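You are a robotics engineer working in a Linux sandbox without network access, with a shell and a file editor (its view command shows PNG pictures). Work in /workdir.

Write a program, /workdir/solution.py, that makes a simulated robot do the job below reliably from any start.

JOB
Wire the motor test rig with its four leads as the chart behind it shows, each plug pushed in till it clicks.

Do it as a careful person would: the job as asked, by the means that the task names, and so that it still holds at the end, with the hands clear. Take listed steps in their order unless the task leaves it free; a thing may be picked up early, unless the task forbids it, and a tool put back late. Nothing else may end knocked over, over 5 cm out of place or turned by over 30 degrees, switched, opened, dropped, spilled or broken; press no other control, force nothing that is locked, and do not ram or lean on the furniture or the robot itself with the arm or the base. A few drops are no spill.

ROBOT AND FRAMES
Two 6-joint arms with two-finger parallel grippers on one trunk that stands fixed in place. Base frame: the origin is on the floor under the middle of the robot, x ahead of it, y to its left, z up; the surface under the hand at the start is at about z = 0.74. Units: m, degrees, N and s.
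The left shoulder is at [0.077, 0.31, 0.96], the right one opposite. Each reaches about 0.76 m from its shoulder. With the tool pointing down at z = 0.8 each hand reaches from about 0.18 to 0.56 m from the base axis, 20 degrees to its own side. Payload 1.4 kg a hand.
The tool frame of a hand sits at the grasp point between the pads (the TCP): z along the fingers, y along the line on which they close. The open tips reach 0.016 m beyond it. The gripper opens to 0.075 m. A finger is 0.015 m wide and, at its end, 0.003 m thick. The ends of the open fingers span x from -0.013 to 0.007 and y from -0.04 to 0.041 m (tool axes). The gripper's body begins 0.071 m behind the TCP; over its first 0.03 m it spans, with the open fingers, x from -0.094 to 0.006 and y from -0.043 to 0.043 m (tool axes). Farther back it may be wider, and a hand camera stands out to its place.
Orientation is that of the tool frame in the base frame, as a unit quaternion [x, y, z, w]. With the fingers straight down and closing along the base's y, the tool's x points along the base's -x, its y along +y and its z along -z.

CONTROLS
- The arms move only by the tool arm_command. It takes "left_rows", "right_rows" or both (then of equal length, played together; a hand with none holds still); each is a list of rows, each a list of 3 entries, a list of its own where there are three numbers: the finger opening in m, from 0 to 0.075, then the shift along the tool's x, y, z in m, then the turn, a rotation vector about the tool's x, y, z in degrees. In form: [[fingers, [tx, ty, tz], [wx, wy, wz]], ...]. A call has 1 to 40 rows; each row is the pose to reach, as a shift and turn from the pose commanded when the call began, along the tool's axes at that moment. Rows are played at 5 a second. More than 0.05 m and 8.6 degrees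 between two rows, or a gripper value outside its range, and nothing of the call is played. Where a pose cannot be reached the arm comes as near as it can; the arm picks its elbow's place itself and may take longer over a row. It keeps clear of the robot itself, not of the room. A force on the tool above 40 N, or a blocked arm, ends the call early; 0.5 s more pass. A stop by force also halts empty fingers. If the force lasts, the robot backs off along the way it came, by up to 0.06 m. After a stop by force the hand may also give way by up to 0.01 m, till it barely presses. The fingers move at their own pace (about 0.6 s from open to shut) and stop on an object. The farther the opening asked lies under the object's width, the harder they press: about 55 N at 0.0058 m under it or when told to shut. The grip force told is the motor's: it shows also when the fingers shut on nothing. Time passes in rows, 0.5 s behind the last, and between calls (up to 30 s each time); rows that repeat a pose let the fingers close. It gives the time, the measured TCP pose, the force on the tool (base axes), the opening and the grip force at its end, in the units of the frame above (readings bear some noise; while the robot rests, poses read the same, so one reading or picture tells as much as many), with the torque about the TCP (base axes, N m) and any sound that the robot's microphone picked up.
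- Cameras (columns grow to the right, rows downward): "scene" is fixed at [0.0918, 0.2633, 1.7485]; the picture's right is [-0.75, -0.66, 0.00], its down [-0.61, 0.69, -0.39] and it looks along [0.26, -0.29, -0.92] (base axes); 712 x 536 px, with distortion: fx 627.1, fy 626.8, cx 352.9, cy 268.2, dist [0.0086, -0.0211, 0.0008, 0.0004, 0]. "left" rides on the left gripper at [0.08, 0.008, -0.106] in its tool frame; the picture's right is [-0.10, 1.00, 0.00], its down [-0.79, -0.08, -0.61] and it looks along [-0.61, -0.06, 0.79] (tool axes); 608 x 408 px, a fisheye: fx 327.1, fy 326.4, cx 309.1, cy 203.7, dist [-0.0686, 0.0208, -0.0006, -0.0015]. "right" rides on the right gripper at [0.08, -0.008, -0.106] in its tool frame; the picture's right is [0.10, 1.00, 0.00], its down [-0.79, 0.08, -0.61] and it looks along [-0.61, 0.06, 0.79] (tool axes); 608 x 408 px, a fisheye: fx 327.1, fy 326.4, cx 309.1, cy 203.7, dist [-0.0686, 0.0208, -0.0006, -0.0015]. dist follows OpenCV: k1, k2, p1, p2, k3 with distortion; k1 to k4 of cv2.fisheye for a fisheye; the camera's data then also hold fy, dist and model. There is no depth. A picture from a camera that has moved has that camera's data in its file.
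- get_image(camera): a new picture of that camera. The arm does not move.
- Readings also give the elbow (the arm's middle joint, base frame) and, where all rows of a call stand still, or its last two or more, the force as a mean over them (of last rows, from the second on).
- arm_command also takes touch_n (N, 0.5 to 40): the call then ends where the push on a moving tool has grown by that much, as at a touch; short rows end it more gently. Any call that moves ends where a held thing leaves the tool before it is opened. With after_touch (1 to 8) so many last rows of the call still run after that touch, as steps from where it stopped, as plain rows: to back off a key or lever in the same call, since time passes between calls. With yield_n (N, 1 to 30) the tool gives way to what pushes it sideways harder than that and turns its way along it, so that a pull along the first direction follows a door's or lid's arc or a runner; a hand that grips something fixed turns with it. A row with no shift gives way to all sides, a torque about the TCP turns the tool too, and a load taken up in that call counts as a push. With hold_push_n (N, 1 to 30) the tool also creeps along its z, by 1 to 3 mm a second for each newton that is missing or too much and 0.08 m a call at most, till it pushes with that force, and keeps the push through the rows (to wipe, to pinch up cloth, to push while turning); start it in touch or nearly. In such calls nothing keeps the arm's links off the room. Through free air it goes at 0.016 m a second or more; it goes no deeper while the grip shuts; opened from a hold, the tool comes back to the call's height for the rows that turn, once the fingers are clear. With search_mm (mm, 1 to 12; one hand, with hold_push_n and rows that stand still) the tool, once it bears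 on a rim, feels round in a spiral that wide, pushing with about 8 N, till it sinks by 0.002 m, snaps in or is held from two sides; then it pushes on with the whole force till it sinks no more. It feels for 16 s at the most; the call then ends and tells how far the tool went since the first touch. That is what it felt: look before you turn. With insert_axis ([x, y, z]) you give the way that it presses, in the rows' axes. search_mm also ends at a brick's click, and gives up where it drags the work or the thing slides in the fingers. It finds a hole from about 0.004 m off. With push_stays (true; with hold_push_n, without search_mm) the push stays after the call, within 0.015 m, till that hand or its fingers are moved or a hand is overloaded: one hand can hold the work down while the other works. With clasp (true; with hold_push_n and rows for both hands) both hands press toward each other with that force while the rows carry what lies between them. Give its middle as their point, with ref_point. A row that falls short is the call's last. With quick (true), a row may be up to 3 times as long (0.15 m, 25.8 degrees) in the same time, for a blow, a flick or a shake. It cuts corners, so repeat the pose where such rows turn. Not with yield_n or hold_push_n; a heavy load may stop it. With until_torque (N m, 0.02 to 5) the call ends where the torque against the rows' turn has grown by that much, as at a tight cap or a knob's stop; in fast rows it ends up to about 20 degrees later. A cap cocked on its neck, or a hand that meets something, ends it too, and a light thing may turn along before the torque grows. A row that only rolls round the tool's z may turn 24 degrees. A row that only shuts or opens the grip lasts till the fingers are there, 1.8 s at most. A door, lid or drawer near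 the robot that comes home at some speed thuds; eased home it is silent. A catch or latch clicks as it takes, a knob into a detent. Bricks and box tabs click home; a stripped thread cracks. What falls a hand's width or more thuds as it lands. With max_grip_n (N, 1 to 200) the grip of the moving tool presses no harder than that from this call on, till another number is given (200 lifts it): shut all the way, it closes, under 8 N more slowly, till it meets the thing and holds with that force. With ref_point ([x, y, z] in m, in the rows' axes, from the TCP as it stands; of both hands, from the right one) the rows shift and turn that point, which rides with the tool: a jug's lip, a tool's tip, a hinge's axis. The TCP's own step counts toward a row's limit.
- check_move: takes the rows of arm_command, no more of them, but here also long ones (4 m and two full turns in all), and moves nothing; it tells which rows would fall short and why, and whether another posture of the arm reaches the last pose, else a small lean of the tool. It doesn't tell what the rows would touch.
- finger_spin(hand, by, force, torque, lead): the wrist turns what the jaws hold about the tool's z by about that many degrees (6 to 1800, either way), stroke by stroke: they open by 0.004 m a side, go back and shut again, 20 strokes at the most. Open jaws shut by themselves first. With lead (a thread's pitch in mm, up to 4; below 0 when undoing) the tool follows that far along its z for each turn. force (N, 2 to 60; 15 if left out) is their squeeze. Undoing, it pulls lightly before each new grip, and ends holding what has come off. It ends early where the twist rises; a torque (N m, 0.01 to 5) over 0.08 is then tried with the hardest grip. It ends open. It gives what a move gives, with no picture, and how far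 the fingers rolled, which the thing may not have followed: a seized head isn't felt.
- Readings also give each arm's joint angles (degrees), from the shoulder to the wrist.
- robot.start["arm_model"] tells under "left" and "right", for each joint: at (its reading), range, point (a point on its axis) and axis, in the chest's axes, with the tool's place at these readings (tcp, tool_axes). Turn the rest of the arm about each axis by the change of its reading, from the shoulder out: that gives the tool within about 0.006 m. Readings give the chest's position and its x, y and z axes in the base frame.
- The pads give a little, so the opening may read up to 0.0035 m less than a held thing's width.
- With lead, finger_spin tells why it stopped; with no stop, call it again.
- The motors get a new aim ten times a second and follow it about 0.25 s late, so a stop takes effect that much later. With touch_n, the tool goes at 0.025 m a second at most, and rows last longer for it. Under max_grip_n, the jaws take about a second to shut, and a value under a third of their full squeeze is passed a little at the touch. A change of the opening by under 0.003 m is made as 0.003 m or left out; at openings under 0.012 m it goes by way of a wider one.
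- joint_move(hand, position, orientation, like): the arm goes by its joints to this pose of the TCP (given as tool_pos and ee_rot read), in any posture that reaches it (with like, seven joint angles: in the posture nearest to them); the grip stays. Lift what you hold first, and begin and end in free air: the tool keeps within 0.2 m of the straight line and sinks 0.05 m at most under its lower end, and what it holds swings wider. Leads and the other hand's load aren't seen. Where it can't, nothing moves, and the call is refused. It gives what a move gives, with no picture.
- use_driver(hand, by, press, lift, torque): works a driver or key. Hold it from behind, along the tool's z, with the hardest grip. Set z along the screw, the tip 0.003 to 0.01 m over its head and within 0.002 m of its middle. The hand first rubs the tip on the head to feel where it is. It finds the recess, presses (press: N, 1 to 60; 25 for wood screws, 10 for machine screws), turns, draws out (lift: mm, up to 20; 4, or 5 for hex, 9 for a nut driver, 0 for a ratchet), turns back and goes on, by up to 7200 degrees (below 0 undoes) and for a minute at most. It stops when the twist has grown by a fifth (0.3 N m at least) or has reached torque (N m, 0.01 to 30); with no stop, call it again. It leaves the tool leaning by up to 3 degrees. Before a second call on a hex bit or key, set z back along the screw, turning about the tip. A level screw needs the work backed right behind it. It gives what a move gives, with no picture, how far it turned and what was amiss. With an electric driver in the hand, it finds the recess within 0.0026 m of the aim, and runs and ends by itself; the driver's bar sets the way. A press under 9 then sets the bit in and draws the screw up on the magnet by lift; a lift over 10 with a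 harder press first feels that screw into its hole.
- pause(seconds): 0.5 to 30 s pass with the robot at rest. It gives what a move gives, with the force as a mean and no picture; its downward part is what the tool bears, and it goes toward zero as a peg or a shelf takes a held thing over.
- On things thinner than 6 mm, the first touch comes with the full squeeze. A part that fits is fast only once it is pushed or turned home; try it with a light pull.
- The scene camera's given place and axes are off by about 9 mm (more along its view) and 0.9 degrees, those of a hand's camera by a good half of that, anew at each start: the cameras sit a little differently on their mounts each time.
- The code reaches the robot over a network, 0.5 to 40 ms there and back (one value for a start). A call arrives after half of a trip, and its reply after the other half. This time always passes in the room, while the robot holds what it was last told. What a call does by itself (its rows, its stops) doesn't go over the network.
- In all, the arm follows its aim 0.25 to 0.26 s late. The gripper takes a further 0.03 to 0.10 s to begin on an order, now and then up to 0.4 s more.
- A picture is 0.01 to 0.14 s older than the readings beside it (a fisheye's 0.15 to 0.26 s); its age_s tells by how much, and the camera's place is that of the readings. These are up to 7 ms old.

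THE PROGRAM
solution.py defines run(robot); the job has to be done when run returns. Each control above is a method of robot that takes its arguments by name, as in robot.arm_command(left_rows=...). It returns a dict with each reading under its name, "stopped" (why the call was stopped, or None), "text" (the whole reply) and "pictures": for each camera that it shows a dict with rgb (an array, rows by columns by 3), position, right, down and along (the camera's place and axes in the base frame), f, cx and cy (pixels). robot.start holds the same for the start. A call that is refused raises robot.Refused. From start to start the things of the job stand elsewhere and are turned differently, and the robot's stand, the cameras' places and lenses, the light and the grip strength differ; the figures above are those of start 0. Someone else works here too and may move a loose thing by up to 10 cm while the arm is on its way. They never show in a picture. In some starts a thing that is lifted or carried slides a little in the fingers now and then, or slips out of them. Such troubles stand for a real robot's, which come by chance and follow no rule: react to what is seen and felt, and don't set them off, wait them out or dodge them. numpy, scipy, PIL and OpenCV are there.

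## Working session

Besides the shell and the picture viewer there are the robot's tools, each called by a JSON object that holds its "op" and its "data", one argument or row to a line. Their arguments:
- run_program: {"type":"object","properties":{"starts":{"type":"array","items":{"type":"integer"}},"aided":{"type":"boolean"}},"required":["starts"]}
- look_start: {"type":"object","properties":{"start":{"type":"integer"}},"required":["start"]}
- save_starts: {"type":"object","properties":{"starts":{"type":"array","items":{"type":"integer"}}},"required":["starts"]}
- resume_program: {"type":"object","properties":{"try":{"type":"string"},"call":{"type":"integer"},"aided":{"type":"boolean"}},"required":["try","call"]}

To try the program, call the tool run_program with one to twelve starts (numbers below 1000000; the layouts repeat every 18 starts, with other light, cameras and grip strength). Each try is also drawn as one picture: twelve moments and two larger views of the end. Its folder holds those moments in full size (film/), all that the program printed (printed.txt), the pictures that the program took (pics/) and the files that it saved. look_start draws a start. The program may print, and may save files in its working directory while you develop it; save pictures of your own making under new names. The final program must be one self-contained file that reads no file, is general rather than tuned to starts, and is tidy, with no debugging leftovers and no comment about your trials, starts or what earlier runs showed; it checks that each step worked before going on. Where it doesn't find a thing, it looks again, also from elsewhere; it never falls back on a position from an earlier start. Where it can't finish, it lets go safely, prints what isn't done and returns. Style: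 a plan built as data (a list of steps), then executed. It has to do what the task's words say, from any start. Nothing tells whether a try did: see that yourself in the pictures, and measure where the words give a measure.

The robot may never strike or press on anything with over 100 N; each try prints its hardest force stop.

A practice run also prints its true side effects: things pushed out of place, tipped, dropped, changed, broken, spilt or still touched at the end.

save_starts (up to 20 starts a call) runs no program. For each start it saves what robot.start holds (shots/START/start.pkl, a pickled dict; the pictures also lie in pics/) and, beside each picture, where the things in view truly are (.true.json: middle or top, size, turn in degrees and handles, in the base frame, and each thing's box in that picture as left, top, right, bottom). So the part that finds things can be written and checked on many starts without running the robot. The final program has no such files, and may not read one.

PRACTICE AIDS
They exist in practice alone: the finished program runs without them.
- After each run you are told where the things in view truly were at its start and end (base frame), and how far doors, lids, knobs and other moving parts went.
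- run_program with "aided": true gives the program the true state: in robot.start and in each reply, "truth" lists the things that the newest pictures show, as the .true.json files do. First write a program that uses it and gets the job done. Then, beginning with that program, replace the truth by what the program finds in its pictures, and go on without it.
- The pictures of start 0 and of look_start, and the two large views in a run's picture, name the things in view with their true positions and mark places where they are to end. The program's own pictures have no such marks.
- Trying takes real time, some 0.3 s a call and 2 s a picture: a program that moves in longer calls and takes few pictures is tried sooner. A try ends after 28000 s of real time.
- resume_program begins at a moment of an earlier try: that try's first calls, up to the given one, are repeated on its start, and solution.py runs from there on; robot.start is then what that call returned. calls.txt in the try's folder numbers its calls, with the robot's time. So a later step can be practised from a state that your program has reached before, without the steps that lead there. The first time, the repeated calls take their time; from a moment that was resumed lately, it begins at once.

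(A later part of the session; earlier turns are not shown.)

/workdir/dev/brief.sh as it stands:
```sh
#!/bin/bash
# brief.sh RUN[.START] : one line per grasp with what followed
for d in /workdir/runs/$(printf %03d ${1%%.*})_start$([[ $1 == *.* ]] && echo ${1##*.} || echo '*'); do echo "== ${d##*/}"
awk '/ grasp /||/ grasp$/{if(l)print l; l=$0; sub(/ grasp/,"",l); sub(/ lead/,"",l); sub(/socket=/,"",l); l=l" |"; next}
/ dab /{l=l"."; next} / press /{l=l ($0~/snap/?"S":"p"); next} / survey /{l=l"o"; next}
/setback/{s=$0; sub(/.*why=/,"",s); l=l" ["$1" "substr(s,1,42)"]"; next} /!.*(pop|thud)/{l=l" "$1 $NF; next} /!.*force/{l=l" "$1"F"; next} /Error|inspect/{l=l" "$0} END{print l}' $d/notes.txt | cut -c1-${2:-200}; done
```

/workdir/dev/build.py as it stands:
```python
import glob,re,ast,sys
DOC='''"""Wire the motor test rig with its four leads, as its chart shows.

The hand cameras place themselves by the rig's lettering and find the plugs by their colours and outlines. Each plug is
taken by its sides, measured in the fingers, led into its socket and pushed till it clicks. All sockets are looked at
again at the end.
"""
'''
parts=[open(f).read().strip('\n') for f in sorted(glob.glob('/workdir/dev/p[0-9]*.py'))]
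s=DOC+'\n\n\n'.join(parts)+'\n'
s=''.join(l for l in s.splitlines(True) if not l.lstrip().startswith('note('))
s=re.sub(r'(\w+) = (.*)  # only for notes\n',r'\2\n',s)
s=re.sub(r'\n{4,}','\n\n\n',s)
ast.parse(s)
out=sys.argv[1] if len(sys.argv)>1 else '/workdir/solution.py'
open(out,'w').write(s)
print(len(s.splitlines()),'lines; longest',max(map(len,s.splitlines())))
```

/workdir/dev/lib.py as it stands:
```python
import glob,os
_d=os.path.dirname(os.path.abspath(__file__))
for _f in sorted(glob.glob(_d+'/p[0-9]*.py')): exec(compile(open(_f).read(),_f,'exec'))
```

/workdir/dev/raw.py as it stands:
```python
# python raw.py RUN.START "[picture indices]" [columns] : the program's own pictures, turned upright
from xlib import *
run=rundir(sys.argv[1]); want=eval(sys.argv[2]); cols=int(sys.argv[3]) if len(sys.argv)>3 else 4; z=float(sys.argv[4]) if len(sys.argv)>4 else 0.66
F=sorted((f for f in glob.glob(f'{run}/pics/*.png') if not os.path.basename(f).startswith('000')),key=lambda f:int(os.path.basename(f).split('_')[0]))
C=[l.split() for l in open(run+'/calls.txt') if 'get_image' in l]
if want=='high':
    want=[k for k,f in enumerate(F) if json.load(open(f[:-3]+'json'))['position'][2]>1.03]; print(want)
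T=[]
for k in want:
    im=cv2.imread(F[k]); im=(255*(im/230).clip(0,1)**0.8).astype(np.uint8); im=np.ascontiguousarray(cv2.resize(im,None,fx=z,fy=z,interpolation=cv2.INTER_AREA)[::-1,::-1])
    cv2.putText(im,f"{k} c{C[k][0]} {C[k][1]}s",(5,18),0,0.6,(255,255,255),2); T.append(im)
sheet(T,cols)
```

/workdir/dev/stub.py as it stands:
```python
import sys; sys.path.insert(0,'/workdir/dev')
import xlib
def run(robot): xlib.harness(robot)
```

```bash
cd /workdir && cp dev/old/solution_048.py solution.py && cd dev && ./brief.sh 50 170; grep -h '!' ../runs/050_start*/notes.txt | cut -c1-200
```

```text
== 050_start1012
oo
8 motor right at(-109,174,-10) H38/-24 op41 as0 enNone c0.24 STAND IN |.pSpo
39 motor right at(-138,-71,61) H32/-23 op41 as0 enNone c0.66 DRIVER MOTOR |.pSpo
66 supply left at(-100,88,-4) H38/-24 op41 as0 enNone c0.09 SUPPLY OUT |.pSpo
92 supply left at(-83,62,-51) H32/-23 op41 as0 enNone c0.15 METER IN |..pSpo
119 signal left at(-74,-41,14) H38/-24 op32 as0 enNone c0.05 THROTTLE OUT |..pSpo
149 signal right at(-66,-71,-49) H32/-23 op32 as0 enNone c0.11 DRIVER SIGNAL |.pSpo
176 power right at(-87,-173,-16) H38/-24 op29 as0 en-4 c0.33 LOOP METER OUT |..pSpo
207 power right at(-96,-185,-64) H38/-24 op41 as0 en-4 c0.16 LOOP DRIVER POWER |...pSpoooooo 253 inspect gaps=0.4 0.1 -0.6 0.1 -1.1 -1.2 -0.0 -0.5
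== 050_start1014
oo
8 power right at(-55,-195,-7) H25/-20 op41 as0 enNone c0.95 to(-70,-170,-4) room |oo
29 motor right at(-73,161,22) H38/-24 op41 as0 enNone c0.07 STAND IN |.pSpo
57 motor right at(-146,-64,63) H32/-23 op41 as0 enNone c0.30 DRIVER MOTOR |.pSpo
85 supply left at(-55,89,3) H38/-24 op41 as0 enNone c0.06 SUPPLY OUT | [95 the left arm was stopped]o
100 supply left at(-65,87,4) H32/-23 op41 as0 enNone c0.12 SUPPLY OUT |.pSpo
126 supply left at(-73,67,-48) H38/-24 op41 as0 enNone c0.17 METER IN |.pSpo
152 signal left at(-75,-59,0) H38/-24 op32 as0 enNone c0.04 THROTTLE OUT |..pSpo
184 signal left at(-100,-66,-59) H38/-24 op32 as0 enNone c0.16 DRIVER SIGNAL |..pSpo
213 power right at(-68,-169,-1) H38/-24 op34 as0 en0 c0.13 LOOP METER OUT |..pSpo
244 power right at(-93,-186,-63) H32/-23 op41 as0 en0 c0.16 LOOP DRIVER POWER |..pSpoooooo 287 inspect gaps=-0.1 0.0 -1.1 -0.1 -1.0 -1.4 -0.0 -0.8
== 050_start1019
oo
8 power right at(-68,-218,-20) H25/-20 op41 as0 enNone c0.93 to(-71,-174,-12) room |oo
30 motor right at(-135,140,-5) H32/-23 op29 as0 enNone c0.85 TANGLE STAND IN | [45 something keeps the fingers from getting d]o
50 motor right at(-135,140,-6) H38/-24 op29 as0 enNone c0.84 TANGLE STAND IN |....ppSpo
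86 motor right at(-151,-48,70) H38/-24 op41 as0 enNone c0.68 DRIVER MOTOR |.pSpo
112 supply left at(-59,79,-28) H38/-24 op41 as0 enNone c0.06 SUPPLY OUT |...pSpo
144 supply left at(-78,55,-55) H32/-23 op41 as0 enNone c0.12 METER IN |..pSpo
177 signal left at(-82,-19,14) H38/-24 op32 as0 enNone c0.03 THROTTLE OUT |...pSpo
209 signal right at(-79,-71,-56) H38/-24 op32 as0 enNone c0.13 DRIVER SIGNAL |...pSpo
238 power right at(-71,-173,-11) H38/-24 op34 as0 en0 c0.14 LOOP METER OUT |....pSpo
272 power right at(-102,-186,-65) H32/-23 op41 as0 en0 c0.15 LOOP DRIVER POWER |...pSpoooooo 316 inspect gaps=0.4 -0.5 -0.3 -0.2 -1.1 -0.5 -0.4 -0.1
== 050_start1033
ooo
18 power right at(-86,-194,20) H25/-20 op41 as0 enNone c0.94 to(-83,-219,12) room |o
37 power right at(-106,-140,24) H25/-20 op41 as0 enNone c0.92 to(-83,-160,15) room |oo
56 motor right at(-112,162,18) H38/-24 op41 as0 enNone c0.05 STAND IN |.ppSpo
89 motor right at(-155,-59,69) H32/-23 op34 as0 enNone c0.27 DRIVER MOTOR |...pSpo
120 supply left at(-68,103,27) H38/-24 op41 as0 enNone c0.02 SUPPLY OUT | [131 the left arm was stopped]o
136 supply left at(-83,104,33) H32/-23 op41 as0 enNone c0.10 SUPPLY OUT |...pSpo
166 supply left at(-55,79,-38) H38/-24 op41 as0 enNone c0.02 METER IN |...pSpo
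197 signal left at(-89,-21,24) H38/-24 op32 as0 enNone c0.05 THROTTLE OUT |...pSpo
229 signal right at(-77,-67,-52) H38/-24 op32 as0 enNone c0.09 DRIVER SIGNAL |....pSpo
266 power right at(-82,-158,13) H38/-24 op34 as0 en0 c0.10 LOOP METER OUT |..pSpo
300 power right at(-89,-183,-62) H38/-24 op41 as0 en-8 c0.17 LOOP DRIVER POWER |..p....pSpoooooo 355 inspect gaps=0.3 -0.4 -0.2 -0.4 -0.5 -0.8 -0.4 -0.6
   !31 stopped in row 10 (right hand): the arm was blocked; the commanded pose is now the measured one snap
   !33 stopped in row 10 (right hand): the arm was blocked; the commanded pose is now the measured one 
   !57 stopped in row 10 (right hand): the arm was blocked; the commanded pose is now the measured one snap
   !59 stopped in row 9 (right hand): the arm was blocked; the commanded pose is now the measured one 
   !84 stopped in row 10 (left hand): the arm was blocked; the commanded pose is now the measured one snap
   !86 stopped in row 10 (left hand): the arm was blocked; the commanded pose is now the measured one 
   !112  snap
   !141  snap
   !169  snap
   !200  snap
   !234  snap
   !49 stopped in row 10 (right hand): the arm was blocked; the commanded pose is now the measured one snap
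   !51 stopped in row 10 (right hand): the arm was blocked; the commanded pose is now the measured one 
   !76  snap
   !78 stopped in row 10 (right hand): the arm was blocked; the commanded pose is now the measured one 
   !95 stopped in row 6 (left hand): the held thing left the tool; the commanded pose is now the measured one 
   !118 stopped in row 10 (left hand): the arm was blocked; the commanded pose is now the measured one snap
   !120 stopped in row 9 (left hand): the arm was blocked; the commanded pose is now the measured one 
   !144  snap
   !176  snap
   !205  snap
   !237  snap
   !268  snap
   !76 stopped in row 10 (right hand): the arm was blocked; the commanded pose is now the measured one 
   !78 stopped in row 9 (right hand): the arm was blocked; the commanded pose is now the measured one snap
   !80 stopped in row 9 (right hand): the arm was blocked; the commanded pose is now the measured one 
   !104  snap
   !136  snap
   !138 stopped in row 10 (left hand): the arm was blocked; the commanded pose is now the measured one 
   !170  snap
   !201  snap
   !231  snap
   !265  snap
   !297  snap
   !79 stopped in row 10 (right hand): the arm was blocked; the commanded pose is now the measured one 
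   !81 stopped in row 9 (right hand): the arm was blocked; the commanded pose is now the measured one snap
   !83 stopped in row 9 (right hand): the arm was blocked; the commanded pose is now the measured one 
   !111  snap
   !113 stopped in row 10 (right hand): the arm was blocked; the commanded pose is now the measured one 
   !131 stopped in row 5 (left hand): the held thing left the tool; the commanded pose is now the measured one 
   !158 stopped in row 10 (left hand): the arm was blocked; the commanded pose is now the measured one snap
   !160 stopped in row 9 (left hand): the arm was blocked; the commanded pose is now the measured one 
   !190  snap
   !221  snap
   !259  snap
   !293  snap
   !336  snap
```

```bash
cd /workdir/dev; python raw.py 49.1033 "[96,99,100,101,102,103,104,105,106,107,108,109,110,111,112,113,114,115,116,117]" 4 0.62
```

```text
(no output)
```

View /workdir/view/a.png

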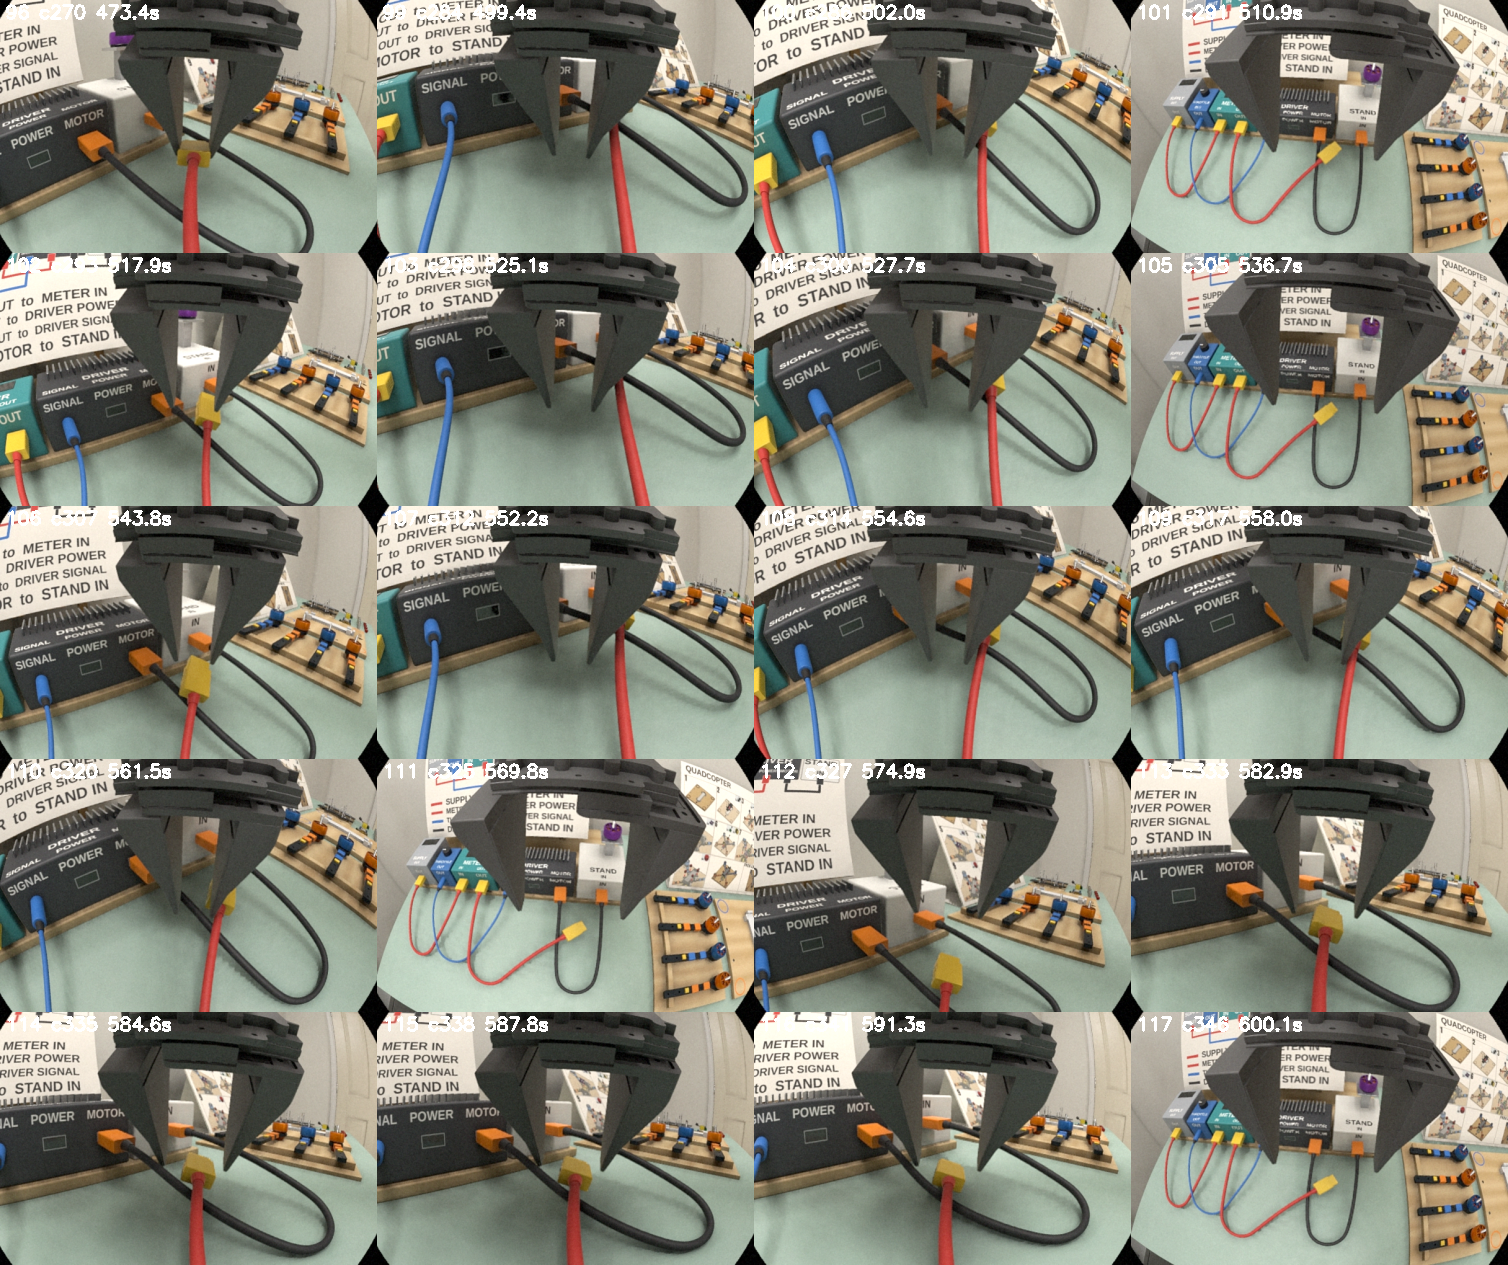

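```bash
cd /workdir/dev; python raw.py 49.1033 "[4,5,6,7,84,88,118,120,122,124,126,128]" 4 0.6
```

```text
(no output)
```

View /workdir/view/a.png

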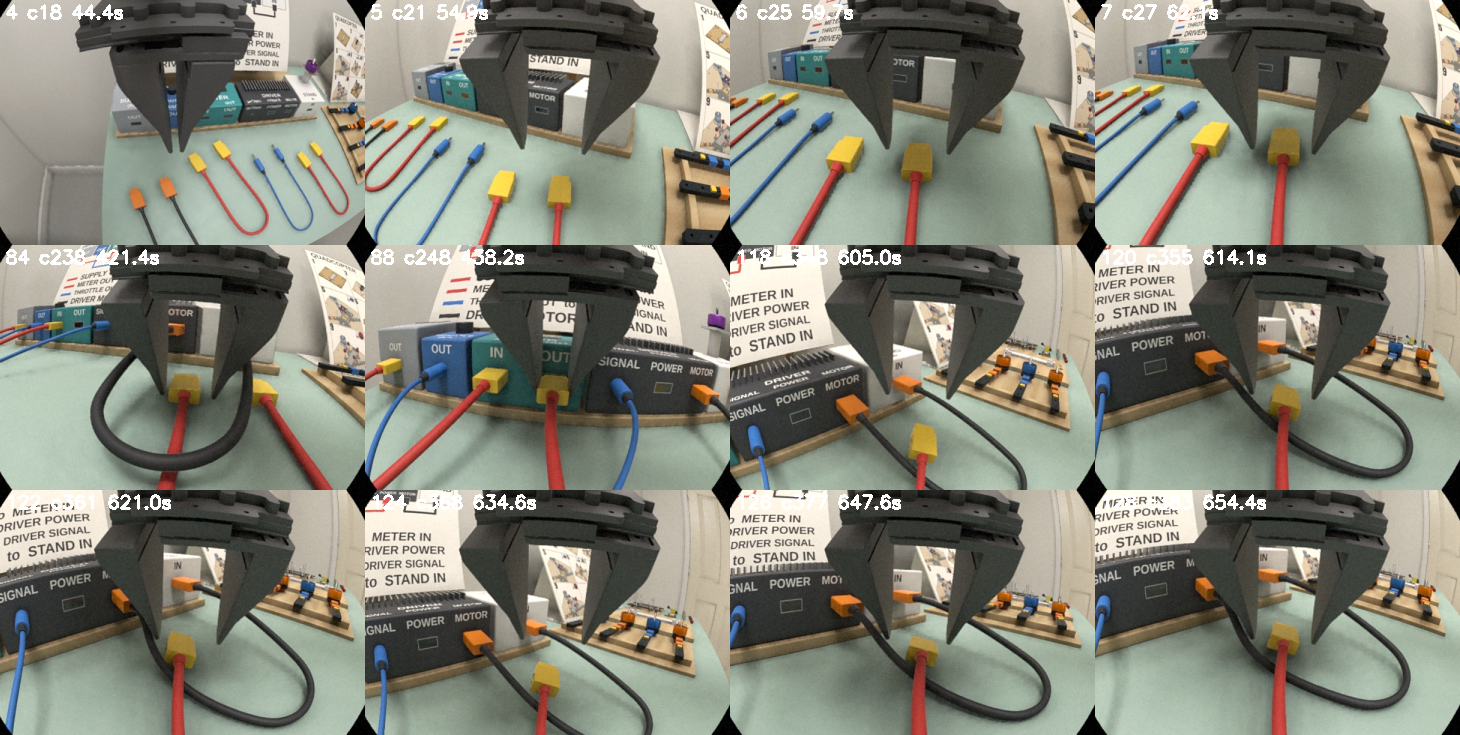

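```bash
cd /workdir/dev; grep -n "stopped" stub.py xlib.py p[0-9]*.py | cut -c1-220
```

```text
xlib.py:29:            if r.get('stopped') or r.get('heard'): out(f"   !{s.n} {r.get('stopped') or ''} {r.get('heard') or ''}")
p6_arm.py:183:            if reply["stopped"] or "out of reach" in reply["text"]:
p6_arm.py:214:        if amiss and amiss["stopped"]:
p6_arm.py:215:            raise Setback(f"the {self.side} arm was stopped")
```

```bash
cd /workdir/dev; sed -i 's|raise Setback(f"the {self.side} arm was stopped")|raise Setback(amiss["stopped"])|' p6_arm.py && python build.py && cp ../solution.py old/solution_051.py && diff old/solution_048.py ../solution.py; grep -nE "open\(|truth|note\(|imwrite|pickle|np\.load|json" ../solution.py; python -m pyflakes ../solution.py 2>/dev/null | head
```

```text
2093 lines; longest 120
1078c1078
<             raise Setback(f"the {self.side} arm was stopped")
---
>             raise Setback(amiss["stopped"])
```

{"op": "run_program", "data": {
  "starts": [2016,2017,2018,2019,2020,2021,2022,2023,2024]
}}

```text
start 2016: the program ran to its end; ended at 583 s after 323 calls; force stops 0; side effects: none; picture: runs/051_start2016/film.png
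truly, at the start (base frame, m): red lead middle [0.333, 0.035, 0.743]; red lead plug middle [0.436, 0.068, 0.745], turned -87.0 degrees; red lead plug middle [0.438, 0.01, 0.745], turned -87.0 degrees; red lead middle [0.285, -0.237, 0.743]; red lead plug middle [0.392, -0.221, 0.745], turned -97.0 degrees; red lead plug middle [0.385, -0.279, 0.745], turned -97.0 degrees; blue lead middle [0.269, -0.138, 0.743]; blue lead plug middle [0.37, -0.094, 0.746], turned -82.0 degrees; blue lead plug middle [0.379, -0.152, 0.746], turned -82.0 degrees; black lead middle [0.272, 0.209, 0.743]; black lead plug middle [0.38, 0.202, 0.745], turned -110.0 degrees; black lead plug middle [0.361, 0.147, 0.745], turned -109.0 degrees; orange motor arm middle [0.3, -0.423, 0.771], turned -88.0 degrees; arm board middle [0.397, -0.425, 0.748], turned -90.0 degrees; blue motor arm middle [0.365, -0.423, 0.771], turned -89.0 degrees; orange motor arm middle [0.429, -0.423, 0.771], turned -91.0 degrees
truly, at the end (base frame, m): red lead middle [0.377, 0.118, 0.769]; red lead plug middle [0.477, 0.185, 0.782], turned -89.0 degrees; red lead plug middle [0.477, 0.051, 0.782], turned -90.0 degrees; red lead middle [0.375, -0.052, 0.771]; red lead plug middle [0.477, 0.001, 0.782], turned -90.0 degrees; red lead plug middle [0.477, -0.104, 0.782], turned -90.0 degrees; blue lead middle [0.379, 0.03, 0.77]; blue lead plug middle [0.479, 0.11, 0.782], turned -90.0 degrees; blue lead plug middle [0.479, -0.054, 0.782], turned -90.0 degrees; black lead middle [0.374, -0.192, 0.77]; black lead plug middle [0.477, -0.154, 0.782], turned -90.0 degrees; black lead plug middle [0.477, -0.23, 0.782], turned -90.0 degrees; orange motor arm middle [0.3, -0.423, 0.771], turned -88.0 degrees; blue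 motor arm middle [0.365, -0.423, 0.771], turned -89.0 degrees; orange motor arm middle [0.429, -0.423, 0.771], turned -91.0 degrees; arm board middle [0.397, -0.425, 0.748], turned -90.0 degrees
All eight plugs have clicked home.

start 2017: the program ran to its end; ended at 520 s after 282 calls; force stops 0; side effects: none; picture: runs/051_start2017/film.png
truly, at the start (base frame, m): red lead middle [0.337, -0.01, 0.746]; red lead plug middle [0.44, -0.012, 0.745], turned -106.0 degrees; red lead plug middle [0.438, -0.037, 0.745], turned -91.0 degrees; red lead middle [0.3, -0.347, 0.743]; red lead plug middle [0.388, -0.292, 0.745], turned -67.0 degrees; red lead plug middle [0.411, -0.345, 0.745], turned -67.0 degrees; blue lead middle [0.317, -0.149, 0.743]; blue lead plug middle [0.427, -0.15, 0.746], turned -105.0 degrees; blue lead plug middle [0.412, -0.206, 0.746], turned -105.0 degrees; black lead middle [0.327, 0.06, 0.746]; black lead plug middle [0.408, 0.127, 0.745], turned -65.0 degrees; black lead plug middle [0.423, 0.101, 0.746], turned -53.0 degrees; arm board middle [0.397, -0.475, 0.748], turned -90.0 degrees; orange motor arm middle [0.3, -0.473, 0.771], turned -88.0 degrees; blue motor arm middle [0.365, -0.473, 0.771], turned -89.0 degrees; orange motor arm middle [0.429, -0.473, 0.771], turned -91.0 degrees
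truly, at the end (base frame, m): red lead middle [0.377, 0.068, 0.768]; red lead plug middle [0.477, 0.135, 0.782], turned -90.0 degrees; red lead plug middle [0.477, 0.001, 0.782], turned -90.0 degrees; red lead middle [0.376, -0.093, 0.771]; red lead plug middle [0.477, -0.049, 0.782], turned -90.0 degrees; red lead plug middle [0.477, -0.154, 0.782], turned -90.0 degrees; blue lead middle [0.379, -0.02, 0.77]; blue lead plug middle [0.479, 0.06, 0.782], turned -90.0 degrees; blue lead plug middle [0.479, -0.104, 0.782], turned -90.0 degrees; black lead middle [0.374, -0.242, 0.77]; black lead plug middle [0.477, -0.204, 0.782], turned -90.0 degrees; black lead plug middle [0.477, -0.28, 0.782], turned -90.0 degrees; orange motor arm middle [0.3, -0.473, 0.771], turned -88.0 degrees; blue motor arm middle [0.365, -0.473, 0.771], turned -89.0 degrees; arm board middle [0.397, -0.475, 0.748], turned -90.0 degrees; orange motor arm middle [0.429, -0.473, 0.771], turned -91.0 degrees
All eight plugs have clicked home.

start 2018: the program ran to its end; ended at 605 s after 334 calls; force stops 0; side effects: none; picture: runs/051_start2018/film.png
truly, at the start (base frame, m): red lead middle [0.271, 0.01, 0.743]; red lead plug middle [0.379, 0.015, 0.745], turned -102.0 degrees; red lead plug middle [0.368, -0.037, 0.745], turned -100.0 degrees; red lead middle [0.25, -0.212, 0.743]; red lead plug middle [0.356, -0.23, 0.745], turned -115.0 degrees; red lead plug middle [0.331, -0.283, 0.745], turned -115.0 degrees; blue lead middle [0.29, -0.077, 0.743]; blue lead plug middle [0.397, -0.107, 0.746], turned -119.0 degrees; blue lead plug middle [0.366, -0.156, 0.746], turned -122.0 degrees; black lead middle [0.315, 0.134, 0.743]; black lead plug middle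 [0.42, 0.159, 0.745], turned -92.0 degrees; black lead plug middle [0.418, 0.101, 0.745], turned -92.0 degrees; arm board middle [0.397, -0.475, 0.748], turned -90.0 degrees; blue motor arm middle [0.365, -0.473, 0.771], turned -89.0 degrees; orange motor arm middle [0.3, -0.473, 0.771], turned -88.0 degrees; orange motor arm middle [0.429, -0.473, 0.771], turned -91.0 degrees
truly, at the end (base frame, m): red lead middle [0.377, 0.068, 0.768]; red lead plug middle [0.477, 0.135, 0.782], turned -90.0 degrees; red lead plug middle [0.477, 0.001, 0.782], turned -90.0 degrees; red lead middle [0.375, -0.102, 0.77]; red lead plug middle [0.477, -0.049, 0.782], turned -90.0 degrees; red lead plug middle [0.477, -0.154, 0.782], turned -90.0 degrees; blue lead middle [0.379, -0.02, 0.77]; blue lead plug middle [0.479, 0.06, 0.782], turned -90.0 degrees; blue lead plug middle [0.479, -0.104, 0.782], turned -90.0 degrees; black lead middle [0.374, -0.242, 0.77]; black lead plug middle [0.477, -0.204, 0.782], turned -90.0 degrees; black lead plug middle [0.477, -0.28, 0.782], turned -90.0 degrees; orange motor arm middle [0.3, -0.473, 0.771], turned -88.0 degrees; blue motor arm middle [0.365, -0.473, 0.771], turned -89.0 degrees; arm board middle [0.397, -0.475, 0.748], turned -90.0 degrees; orange motor arm middle [0.429, -0.473, 0.771], turned -91.0 degrees
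All eight plugs have clicked home.

start 2019: the program ran to its end; ended at 613 s after 328 calls; force stops 0; side effects: none; picture: runs/051_start2019/film.png
truly, at the start (base frame, m): red lead middle [0.359, 0.077, 0.746]; red lead plug middle [0.432, 0.157, 0.745], turned -59.0 degrees; red lead plug middle [0.463, 0.108, 0.746], turned -58.0 degrees; red lead middle [0.363, -0.074, 0.743]; red lead plug middle [0.471, -0.078, 0.745], turned -107.0 degrees; red lead plug middle [0.454, -0.133, 0.745], turned -107.0 degrees; blue lead middle [0.361, 0.041, 0.743]; blue lead plug middle [0.473, 0.052, 0.746], turned -97.0 degrees; blue lead plug middle [0.46, -0.003, 0.746], turned -98.0 degrees; black lead middle [0.374, 0.216, 0.743]; black lead plug middle [0.467, 0.271, 0.745], turned -75.0 degrees; black lead plug middle [0.482, 0.215, 0.745], turned -75.0 degrees; orange motor arm middle [0.35, -0.323, 0.771], turned -88.0 degrees; blue motor arm middle [0.415, -0.323, 0.771], turned -89.0 degrees; arm board middle [0.447, -0.325, 0.748], turned -90.0 degrees; spare anticlockwise propeller middle [0.08, 0.543, 0.606], turned 0.0 degrees
truly, at the end (base frame, m): red lead middle [0.427, 0.218, 0.769]; red lead plug middle [0.527, 0.285, 0.782], turned -90.0 degrees; red lead plug middle [0.527, 0.151, 0.782], turned -90.0 degrees; red lead middle [0.425, 0.048, 0.77]; red lead plug middle [0.527, 0.101, 0.782], turned -90.0 degrees; red lead plug middle [0.527, -0.004, 0.782], turned -90.0 degrees; blue lead middle [0.429, 0.13, 0.77]; blue lead plug middle [0.529, 0.21, 0.782], turned -90.0 degrees; blue lead plug middle [0.529, 0.046, 0.782], turned -91.0 degrees; black lead middle [0.424, -0.092, 0.77]; black lead plug middle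 [0.527, -0.054, 0.782], turned -90.0 degrees; black lead plug middle [0.527, -0.13, 0.782], turned -90.0 degrees; orange motor arm middle [0.35, -0.323, 0.771], turned -88.0 degrees; blue motor arm middle [0.415, -0.323, 0.771], turned -89.0 degrees; orange motor arm middle [0.479, -0.323, 0.771], turned -91.0 degrees; arm board middle [0.447, -0.325, 0.748], turned -90.0 degrees
All eight plugs have clicked home.

start 2020: the program ran to its end; ended at 509 s after 284 calls; force stops 0; side effects: none; picture: runs/051_start2020/film.png
truly, at the start (base frame, m): red lead middle [0.269, 0.047, 0.743]; red lead plug middle [0.376, 0.066, 0.745], turned -95.0 degrees; red lead plug middle [0.37, 0.008, 0.745], turned -95.0 degrees; red lead middle [0.283, -0.194, 0.745]; red lead plug middle [0.388, -0.194, 0.746], turned -105.0 degrees; red lead plug middle [0.383, -0.228, 0.745], turned -94.0 degrees; blue lead middle [0.308, -0.118, 0.743]; blue lead plug middle [0.398, -0.051, 0.746], turned -66.0 degrees; blue lead plug middle [0.417, -0.105, 0.746], turned -70.0 degrees; black lead middle [0.271, 0.2, 0.743]; black lead plug middle [0.379, 0.209, 0.745], turned -100.0 degrees; black lead plug middle [0.368, 0.152, 0.745], turned -100.0 degrees; orange motor arm middle [0.3, -0.423, 0.771], turned -88.0 degrees; blue motor arm middle [0.365, -0.423, 0.771], turned -89.0 degrees; orange motor arm middle [0.429, -0.423, 0.771], turned -91.0 degrees; arm board middle [0.397, -0.425, 0.748], turned -90.0 degrees
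truly, at the end (base frame, m): red lead middle [0.377, 0.118, 0.768]; red lead plug middle [0.477, 0.185, 0.782], turned -90.0 degrees; red lead plug middle [0.477, 0.051, 0.782], turned -90.0 degrees; red lead middle [0.375, -0.052, 0.771]; red lead plug middle [0.477, 0.001, 0.782], turned -90.0 degrees; red lead plug middle [0.477, -0.104, 0.782], turned -90.0 degrees; blue lead middle [0.379, 0.03, 0.769]; blue lead plug middle [0.479, 0.11, 0.782], turned -90.0 degrees; blue lead plug middle [0.479, -0.054, 0.782], turned -90.0 degrees; black lead middle [0.374, -0.192, 0.771]; black lead plug middle [0.477, -0.154, 0.782], turned -91.0 degrees; black lead plug middle [0.477, -0.23, 0.782], turned -90.0 degrees; orange motor arm middle [0.3, -0.423, 0.771], turned -88.0 degrees; blue motor arm middle [0.365, -0.423, 0.771], turned -89.0 degrees; orange motor arm middle [0.429, -0.423, 0.771], turned -91.0 degrees; arm board middle [0.397, -0.425, 0.748], turned -90.0 degrees
Setback: the plug has swung round in the fingers
All eight plugs have clicked home.

start 2021: the program ran to its end; ended at 538 s after 294 calls; force stops 0; side effects: none; picture: runs/051_start2021/film.png
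truly, at the start (base frame, m): red lead middle [0.292, -0.01, 0.745]; red lead plug middle [0.374, 0.062, 0.745], turned -64.0 degrees; red lead plug middle [0.398, 0.009, 0.746], turned -63.0 degrees; red lead middle [0.321, -0.177, 0.743]; red lead plug middle [0.426, -0.153, 0.745], turned -93.0 degrees; red lead plug middle [0.423, -0.211, 0.745], turned -93.0 degrees; blue lead middle [0.294, -0.075, 0.743]; blue lead plug middle [0.402, -0.051, 0.746], turned -93.0 degrees; blue lead plug middle [0.399, -0.109, 0.746], turned -93.0 degrees; black lead middle [0.311, 0.2, 0.743]; black lead plug middle [0.418, 0.212, 0.745], turned -99.0 degrees; black lead plug middle [0.409, 0.155, 0.745], turned -99.0 degrees; arm board middle [0.397, -0.425, 0.748], turned -90.0 degrees; orange motor arm middle [0.3, -0.423, 0.771], turned -88.0 degrees; blue motor arm middle [0.365, -0.423, 0.771], turned -89.0 degrees; orange motor arm middle [0.429, -0.423, 0.771], turned -91.0 degrees
truly, at the end (base frame, m): red lead middle [0.377, 0.118, 0.769]; red lead plug middle [0.477, 0.185, 0.782], turned -90.0 degrees; red lead plug middle [0.477, 0.051, 0.782], turned -90.0 degrees; red lead middle [0.375, -0.052, 0.77]; red lead plug middle [0.477, 0.001, 0.782], turned -90.0 degrees; red lead plug middle [0.477, -0.104, 0.782], turned -90.0 degrees; blue lead middle [0.38, 0.03, 0.769]; blue lead plug middle [0.479, 0.11, 0.782], turned -90.0 degrees; blue lead plug middle [0.479, -0.054, 0.782], turned -90.0 degrees; black lead middle [0.374, -0.192, 0.77]; black lead plug middle [0.477, -0.154, 0.782], turned -90.0 degrees; black lead plug middle [0.477, -0.23, 0.782], turned -90.0 degrees; orange motor arm middle [0.3, -0.423, 0.771], turned -88.0 degrees; blue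 motor arm middle [0.365, -0.423, 0.771], turned -89.0 degrees; orange motor arm middle [0.429, -0.423, 0.771], turned -91.0 degrees; arm board middle [0.397, -0.425, 0.748], turned -90.0 degrees
All eight plugs have clicked home.

start 2022: the program ran to its end; ended at 520 s after 276 calls; force stops 0; side effects: none; picture: runs/051_start2022/film.png
truly, at the start (base frame, m): red lead middle [0.317, 0.033, 0.743]; red lead plug middle [0.421, 0.064, 0.745], turned -89.0 degrees; red lead plug middle [0.422, 0.006, 0.745], turned -89.0 degrees; red lead middle [0.315, -0.234, 0.743]; red lead plug middle [0.422, -0.217, 0.745], turned -96.0 degrees; red lead plug middle [0.416, -0.275, 0.745], turned -96.0 degrees; blue lead middle [0.292, -0.096, 0.743]; blue lead plug middle [0.402, -0.08, 0.746], turned -97.0 degrees; blue lead plug middle [0.395, -0.138, 0.746], turned -97.0 degrees; black lead middle [0.296, 0.121, 0.743]; black lead plug middle [0.383, 0.187, 0.745], turned -69.0 degrees; black lead plug middle [0.404, 0.133, 0.745], turned -68.0 degrees; arm board middle [0.397, -0.425, 0.748], turned -90.0 degrees; orange motor arm middle [0.3, -0.423, 0.771], turned -88.0 degrees; blue motor arm middle [0.365, -0.423, 0.771], turned -89.0 degrees; orange motor arm middle [0.429, -0.423, 0.771], turned -91.0 degrees
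truly, at the end (base frame, m): red lead middle [0.377, 0.118, 0.769]; red lead plug middle [0.477, 0.185, 0.782], turned -90.0 degrees; red lead plug middle [0.477, 0.051, 0.782], turned -90.0 degrees; red lead middle [0.375, -0.052, 0.771]; red lead plug middle [0.477, 0.001, 0.782], turned -90.0 degrees; red lead plug middle [0.477, -0.104, 0.782], turned -90.0 degrees; blue lead middle [0.379, 0.03, 0.769]; blue lead plug middle [0.479, 0.11, 0.782], turned -90.0 degrees; blue lead plug middle [0.479, -0.054, 0.782], turned -90.0 degrees; black lead middle [0.374, -0.192, 0.77]; black lead plug middle [0.477, -0.154, 0.782], turned -90.0 degrees; black lead plug middle [0.477, -0.23, 0.782], turned -90.0 degrees; orange motor arm middle [0.3, -0.423, 0.771], turned -88.0 degrees; blue motor arm middle [0.365, -0.423, 0.771], turned -89.0 degrees; orange motor arm middle [0.429, -0.423, 0.771], turned -91.0 degrees; arm board middle [0.397, -0.425, 0.748], turned -90.0 degrees
All eight plugs have clicked home.

start 2023: the program ran to its end; ended at 553 s after 308 calls; force stops 0; side effects: none; picture: runs/051_start2023/film.png
truly, at the start (base frame, m): red lead middle [0.373, 0.008, 0.743]; red lead plug middle [0.458, 0.074, 0.745], turned -68.0 degrees; red lead plug middle [0.48, 0.021, 0.745], turned -68.0 degrees; red lead middle [0.334, -0.23, 0.743]; red lead plug middle [0.422, -0.168, 0.745], turned -70.0 degrees; red lead plug middle [0.442, -0.222, 0.745], turned -70.0 degrees; blue lead middle [0.346, -0.105, 0.743]; blue lead plug middle [0.44, -0.047, 0.746], turned -74.0 degrees; blue lead plug middle [0.456, -0.103, 0.746], turned -74.0 degrees; black lead middle [0.307, 0.13, 0.743]; black lead plug middle [0.397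, 0.189, 0.745], turned -72.0 degrees; black lead plug middle [0.415, 0.134, 0.745], turned -72.0 degrees; orange motor arm middle [0.35, -0.423, 0.771], turned -88.0 degrees; arm board middle [0.447, -0.425, 0.748], turned -90.0 degrees; blue motor arm middle [0.415, -0.423, 0.771], turned -89.0 degrees; orange motor arm middle [0.479, -0.423, 0.771], turned -91.0 degrees
truly, at the end (base frame, m): red lead middle [0.427, 0.118, 0.768]; red lead plug middle [0.527, 0.185, 0.782], turned -90.0 degrees; red lead plug middle [0.527, 0.051, 0.782], turned -90.0 degrees; red lead middle [0.425, -0.052, 0.77]; red lead plug middle [0.527, 0.001, 0.782], turned -90.0 degrees; red lead plug middle [0.527, -0.104, 0.782], turned -90.0 degrees; blue lead middle [0.429, 0.029, 0.77]; blue lead plug middle [0.529, 0.11, 0.782], turned -90.0 degrees; blue lead plug middle [0.529, -0.054, 0.782], turned -90.0 degrees; black lead middle [0.424, -0.192, 0.77]; black lead plug middle [0.527, -0.154, 0.782], turned -90.0 degrees; black lead plug middle [0.527, -0.23, 0.782], turned -90.0 degrees; orange motor arm middle [0.35, -0.423, 0.771], turned -88.0 degrees; blue motor arm middle [0.415, -0.423, 0.771], turned -89.0 degrees; arm board middle [0.447, -0.425, 0.748], turned -90.0 degrees; orange motor arm middle [0.479, -0.423, 0.771], turned -91.0 degrees
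All eight plugs have clicked home.

start 2024: the program ran to its end; ended at 588 s after 309 calls; force stops 0; side effects: none; picture: runs/051_start2024/film.png
truly, at the start (base frame, m): red lead middle [0.272, -0.02, 0.743]; red lead plug middle [0.364, 0.035, 0.745], turned -76.0 degrees; red lead plug middle [0.381, -0.02, 0.745], turned -74.0 degrees; red lead middle [0.244, -0.191, 0.743]; red lead plug middle [0.349, -0.164, 0.745], turned -91.0 degrees; red lead plug middle [0.348, -0.222, 0.745], turned -91.0 degrees; blue lead middle [0.264, -0.101, 0.743]; blue lead plug middle [0.366, -0.077, 0.746], turned -94.0 degrees; blue lead plug middle [0.374, -0.125, 0.746], turned -88.0 degrees; black lead middle [0.291, 0.144, 0.743]; black lead plug middle [0.399, 0.15, 0.745], turned -103.0 degrees; black lead plug middle [0.387, 0.094, 0.745], turned -102.0 degrees; arm board middle [0.397, -0.425, 0.748], turned -90.0 degrees; orange motor arm middle [0.3, -0.423, 0.771], turned -88.0 degrees; blue motor arm middle [0.365, -0.423, 0.771], turned -89.0 degrees; orange motor arm middle [0.429, -0.423, 0.771], turned -91.0 degrees
truly, at the end (base frame, m): red lead middle [0.377, 0.118, 0.769]; red lead plug middle [0.477, 0.185, 0.782], turned -90.0 degrees; red lead plug middle [0.477, 0.051, 0.782], turned -90.0 degrees; red lead middle [0.375, -0.052, 0.771]; red lead plug middle [0.477, 0.001, 0.782], turned -90.0 degrees; red lead plug middle [0.477, -0.104, 0.782], turned -90.0 degrees; blue lead middle [0.379, 0.03, 0.769]; blue lead plug middle [0.479, 0.11, 0.782], turned -90.0 degrees; blue lead plug middle [0.479, -0.054, 0.782], turned -90.0 degrees; black lead middle [0.374, -0.192, 0.77]; black lead plug middle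 [0.477, -0.154, 0.782], turned -90.0 degrees; black lead plug middle [0.477, -0.23, 0.782], turned -90.0 degrees; orange motor arm middle [0.3, -0.423, 0.771], turned -88.0 degrees; blue motor arm middle [0.365, -0.423, 0.771], turned -89.0 degrees; orange motor arm middle [0.429, -0.423, 0.771], turned -91.0 degrees; arm board middle [0.397, -0.425, 0.748], turned -90.0 degrees
All eight plugs have clicked home.
```

```bash
cd /workdir && cmp solution.py dev/old/solution_051.py && echo same && ls runs | tail -3
```

```text
same
051_start2022
051_start2023
051_start2024
```

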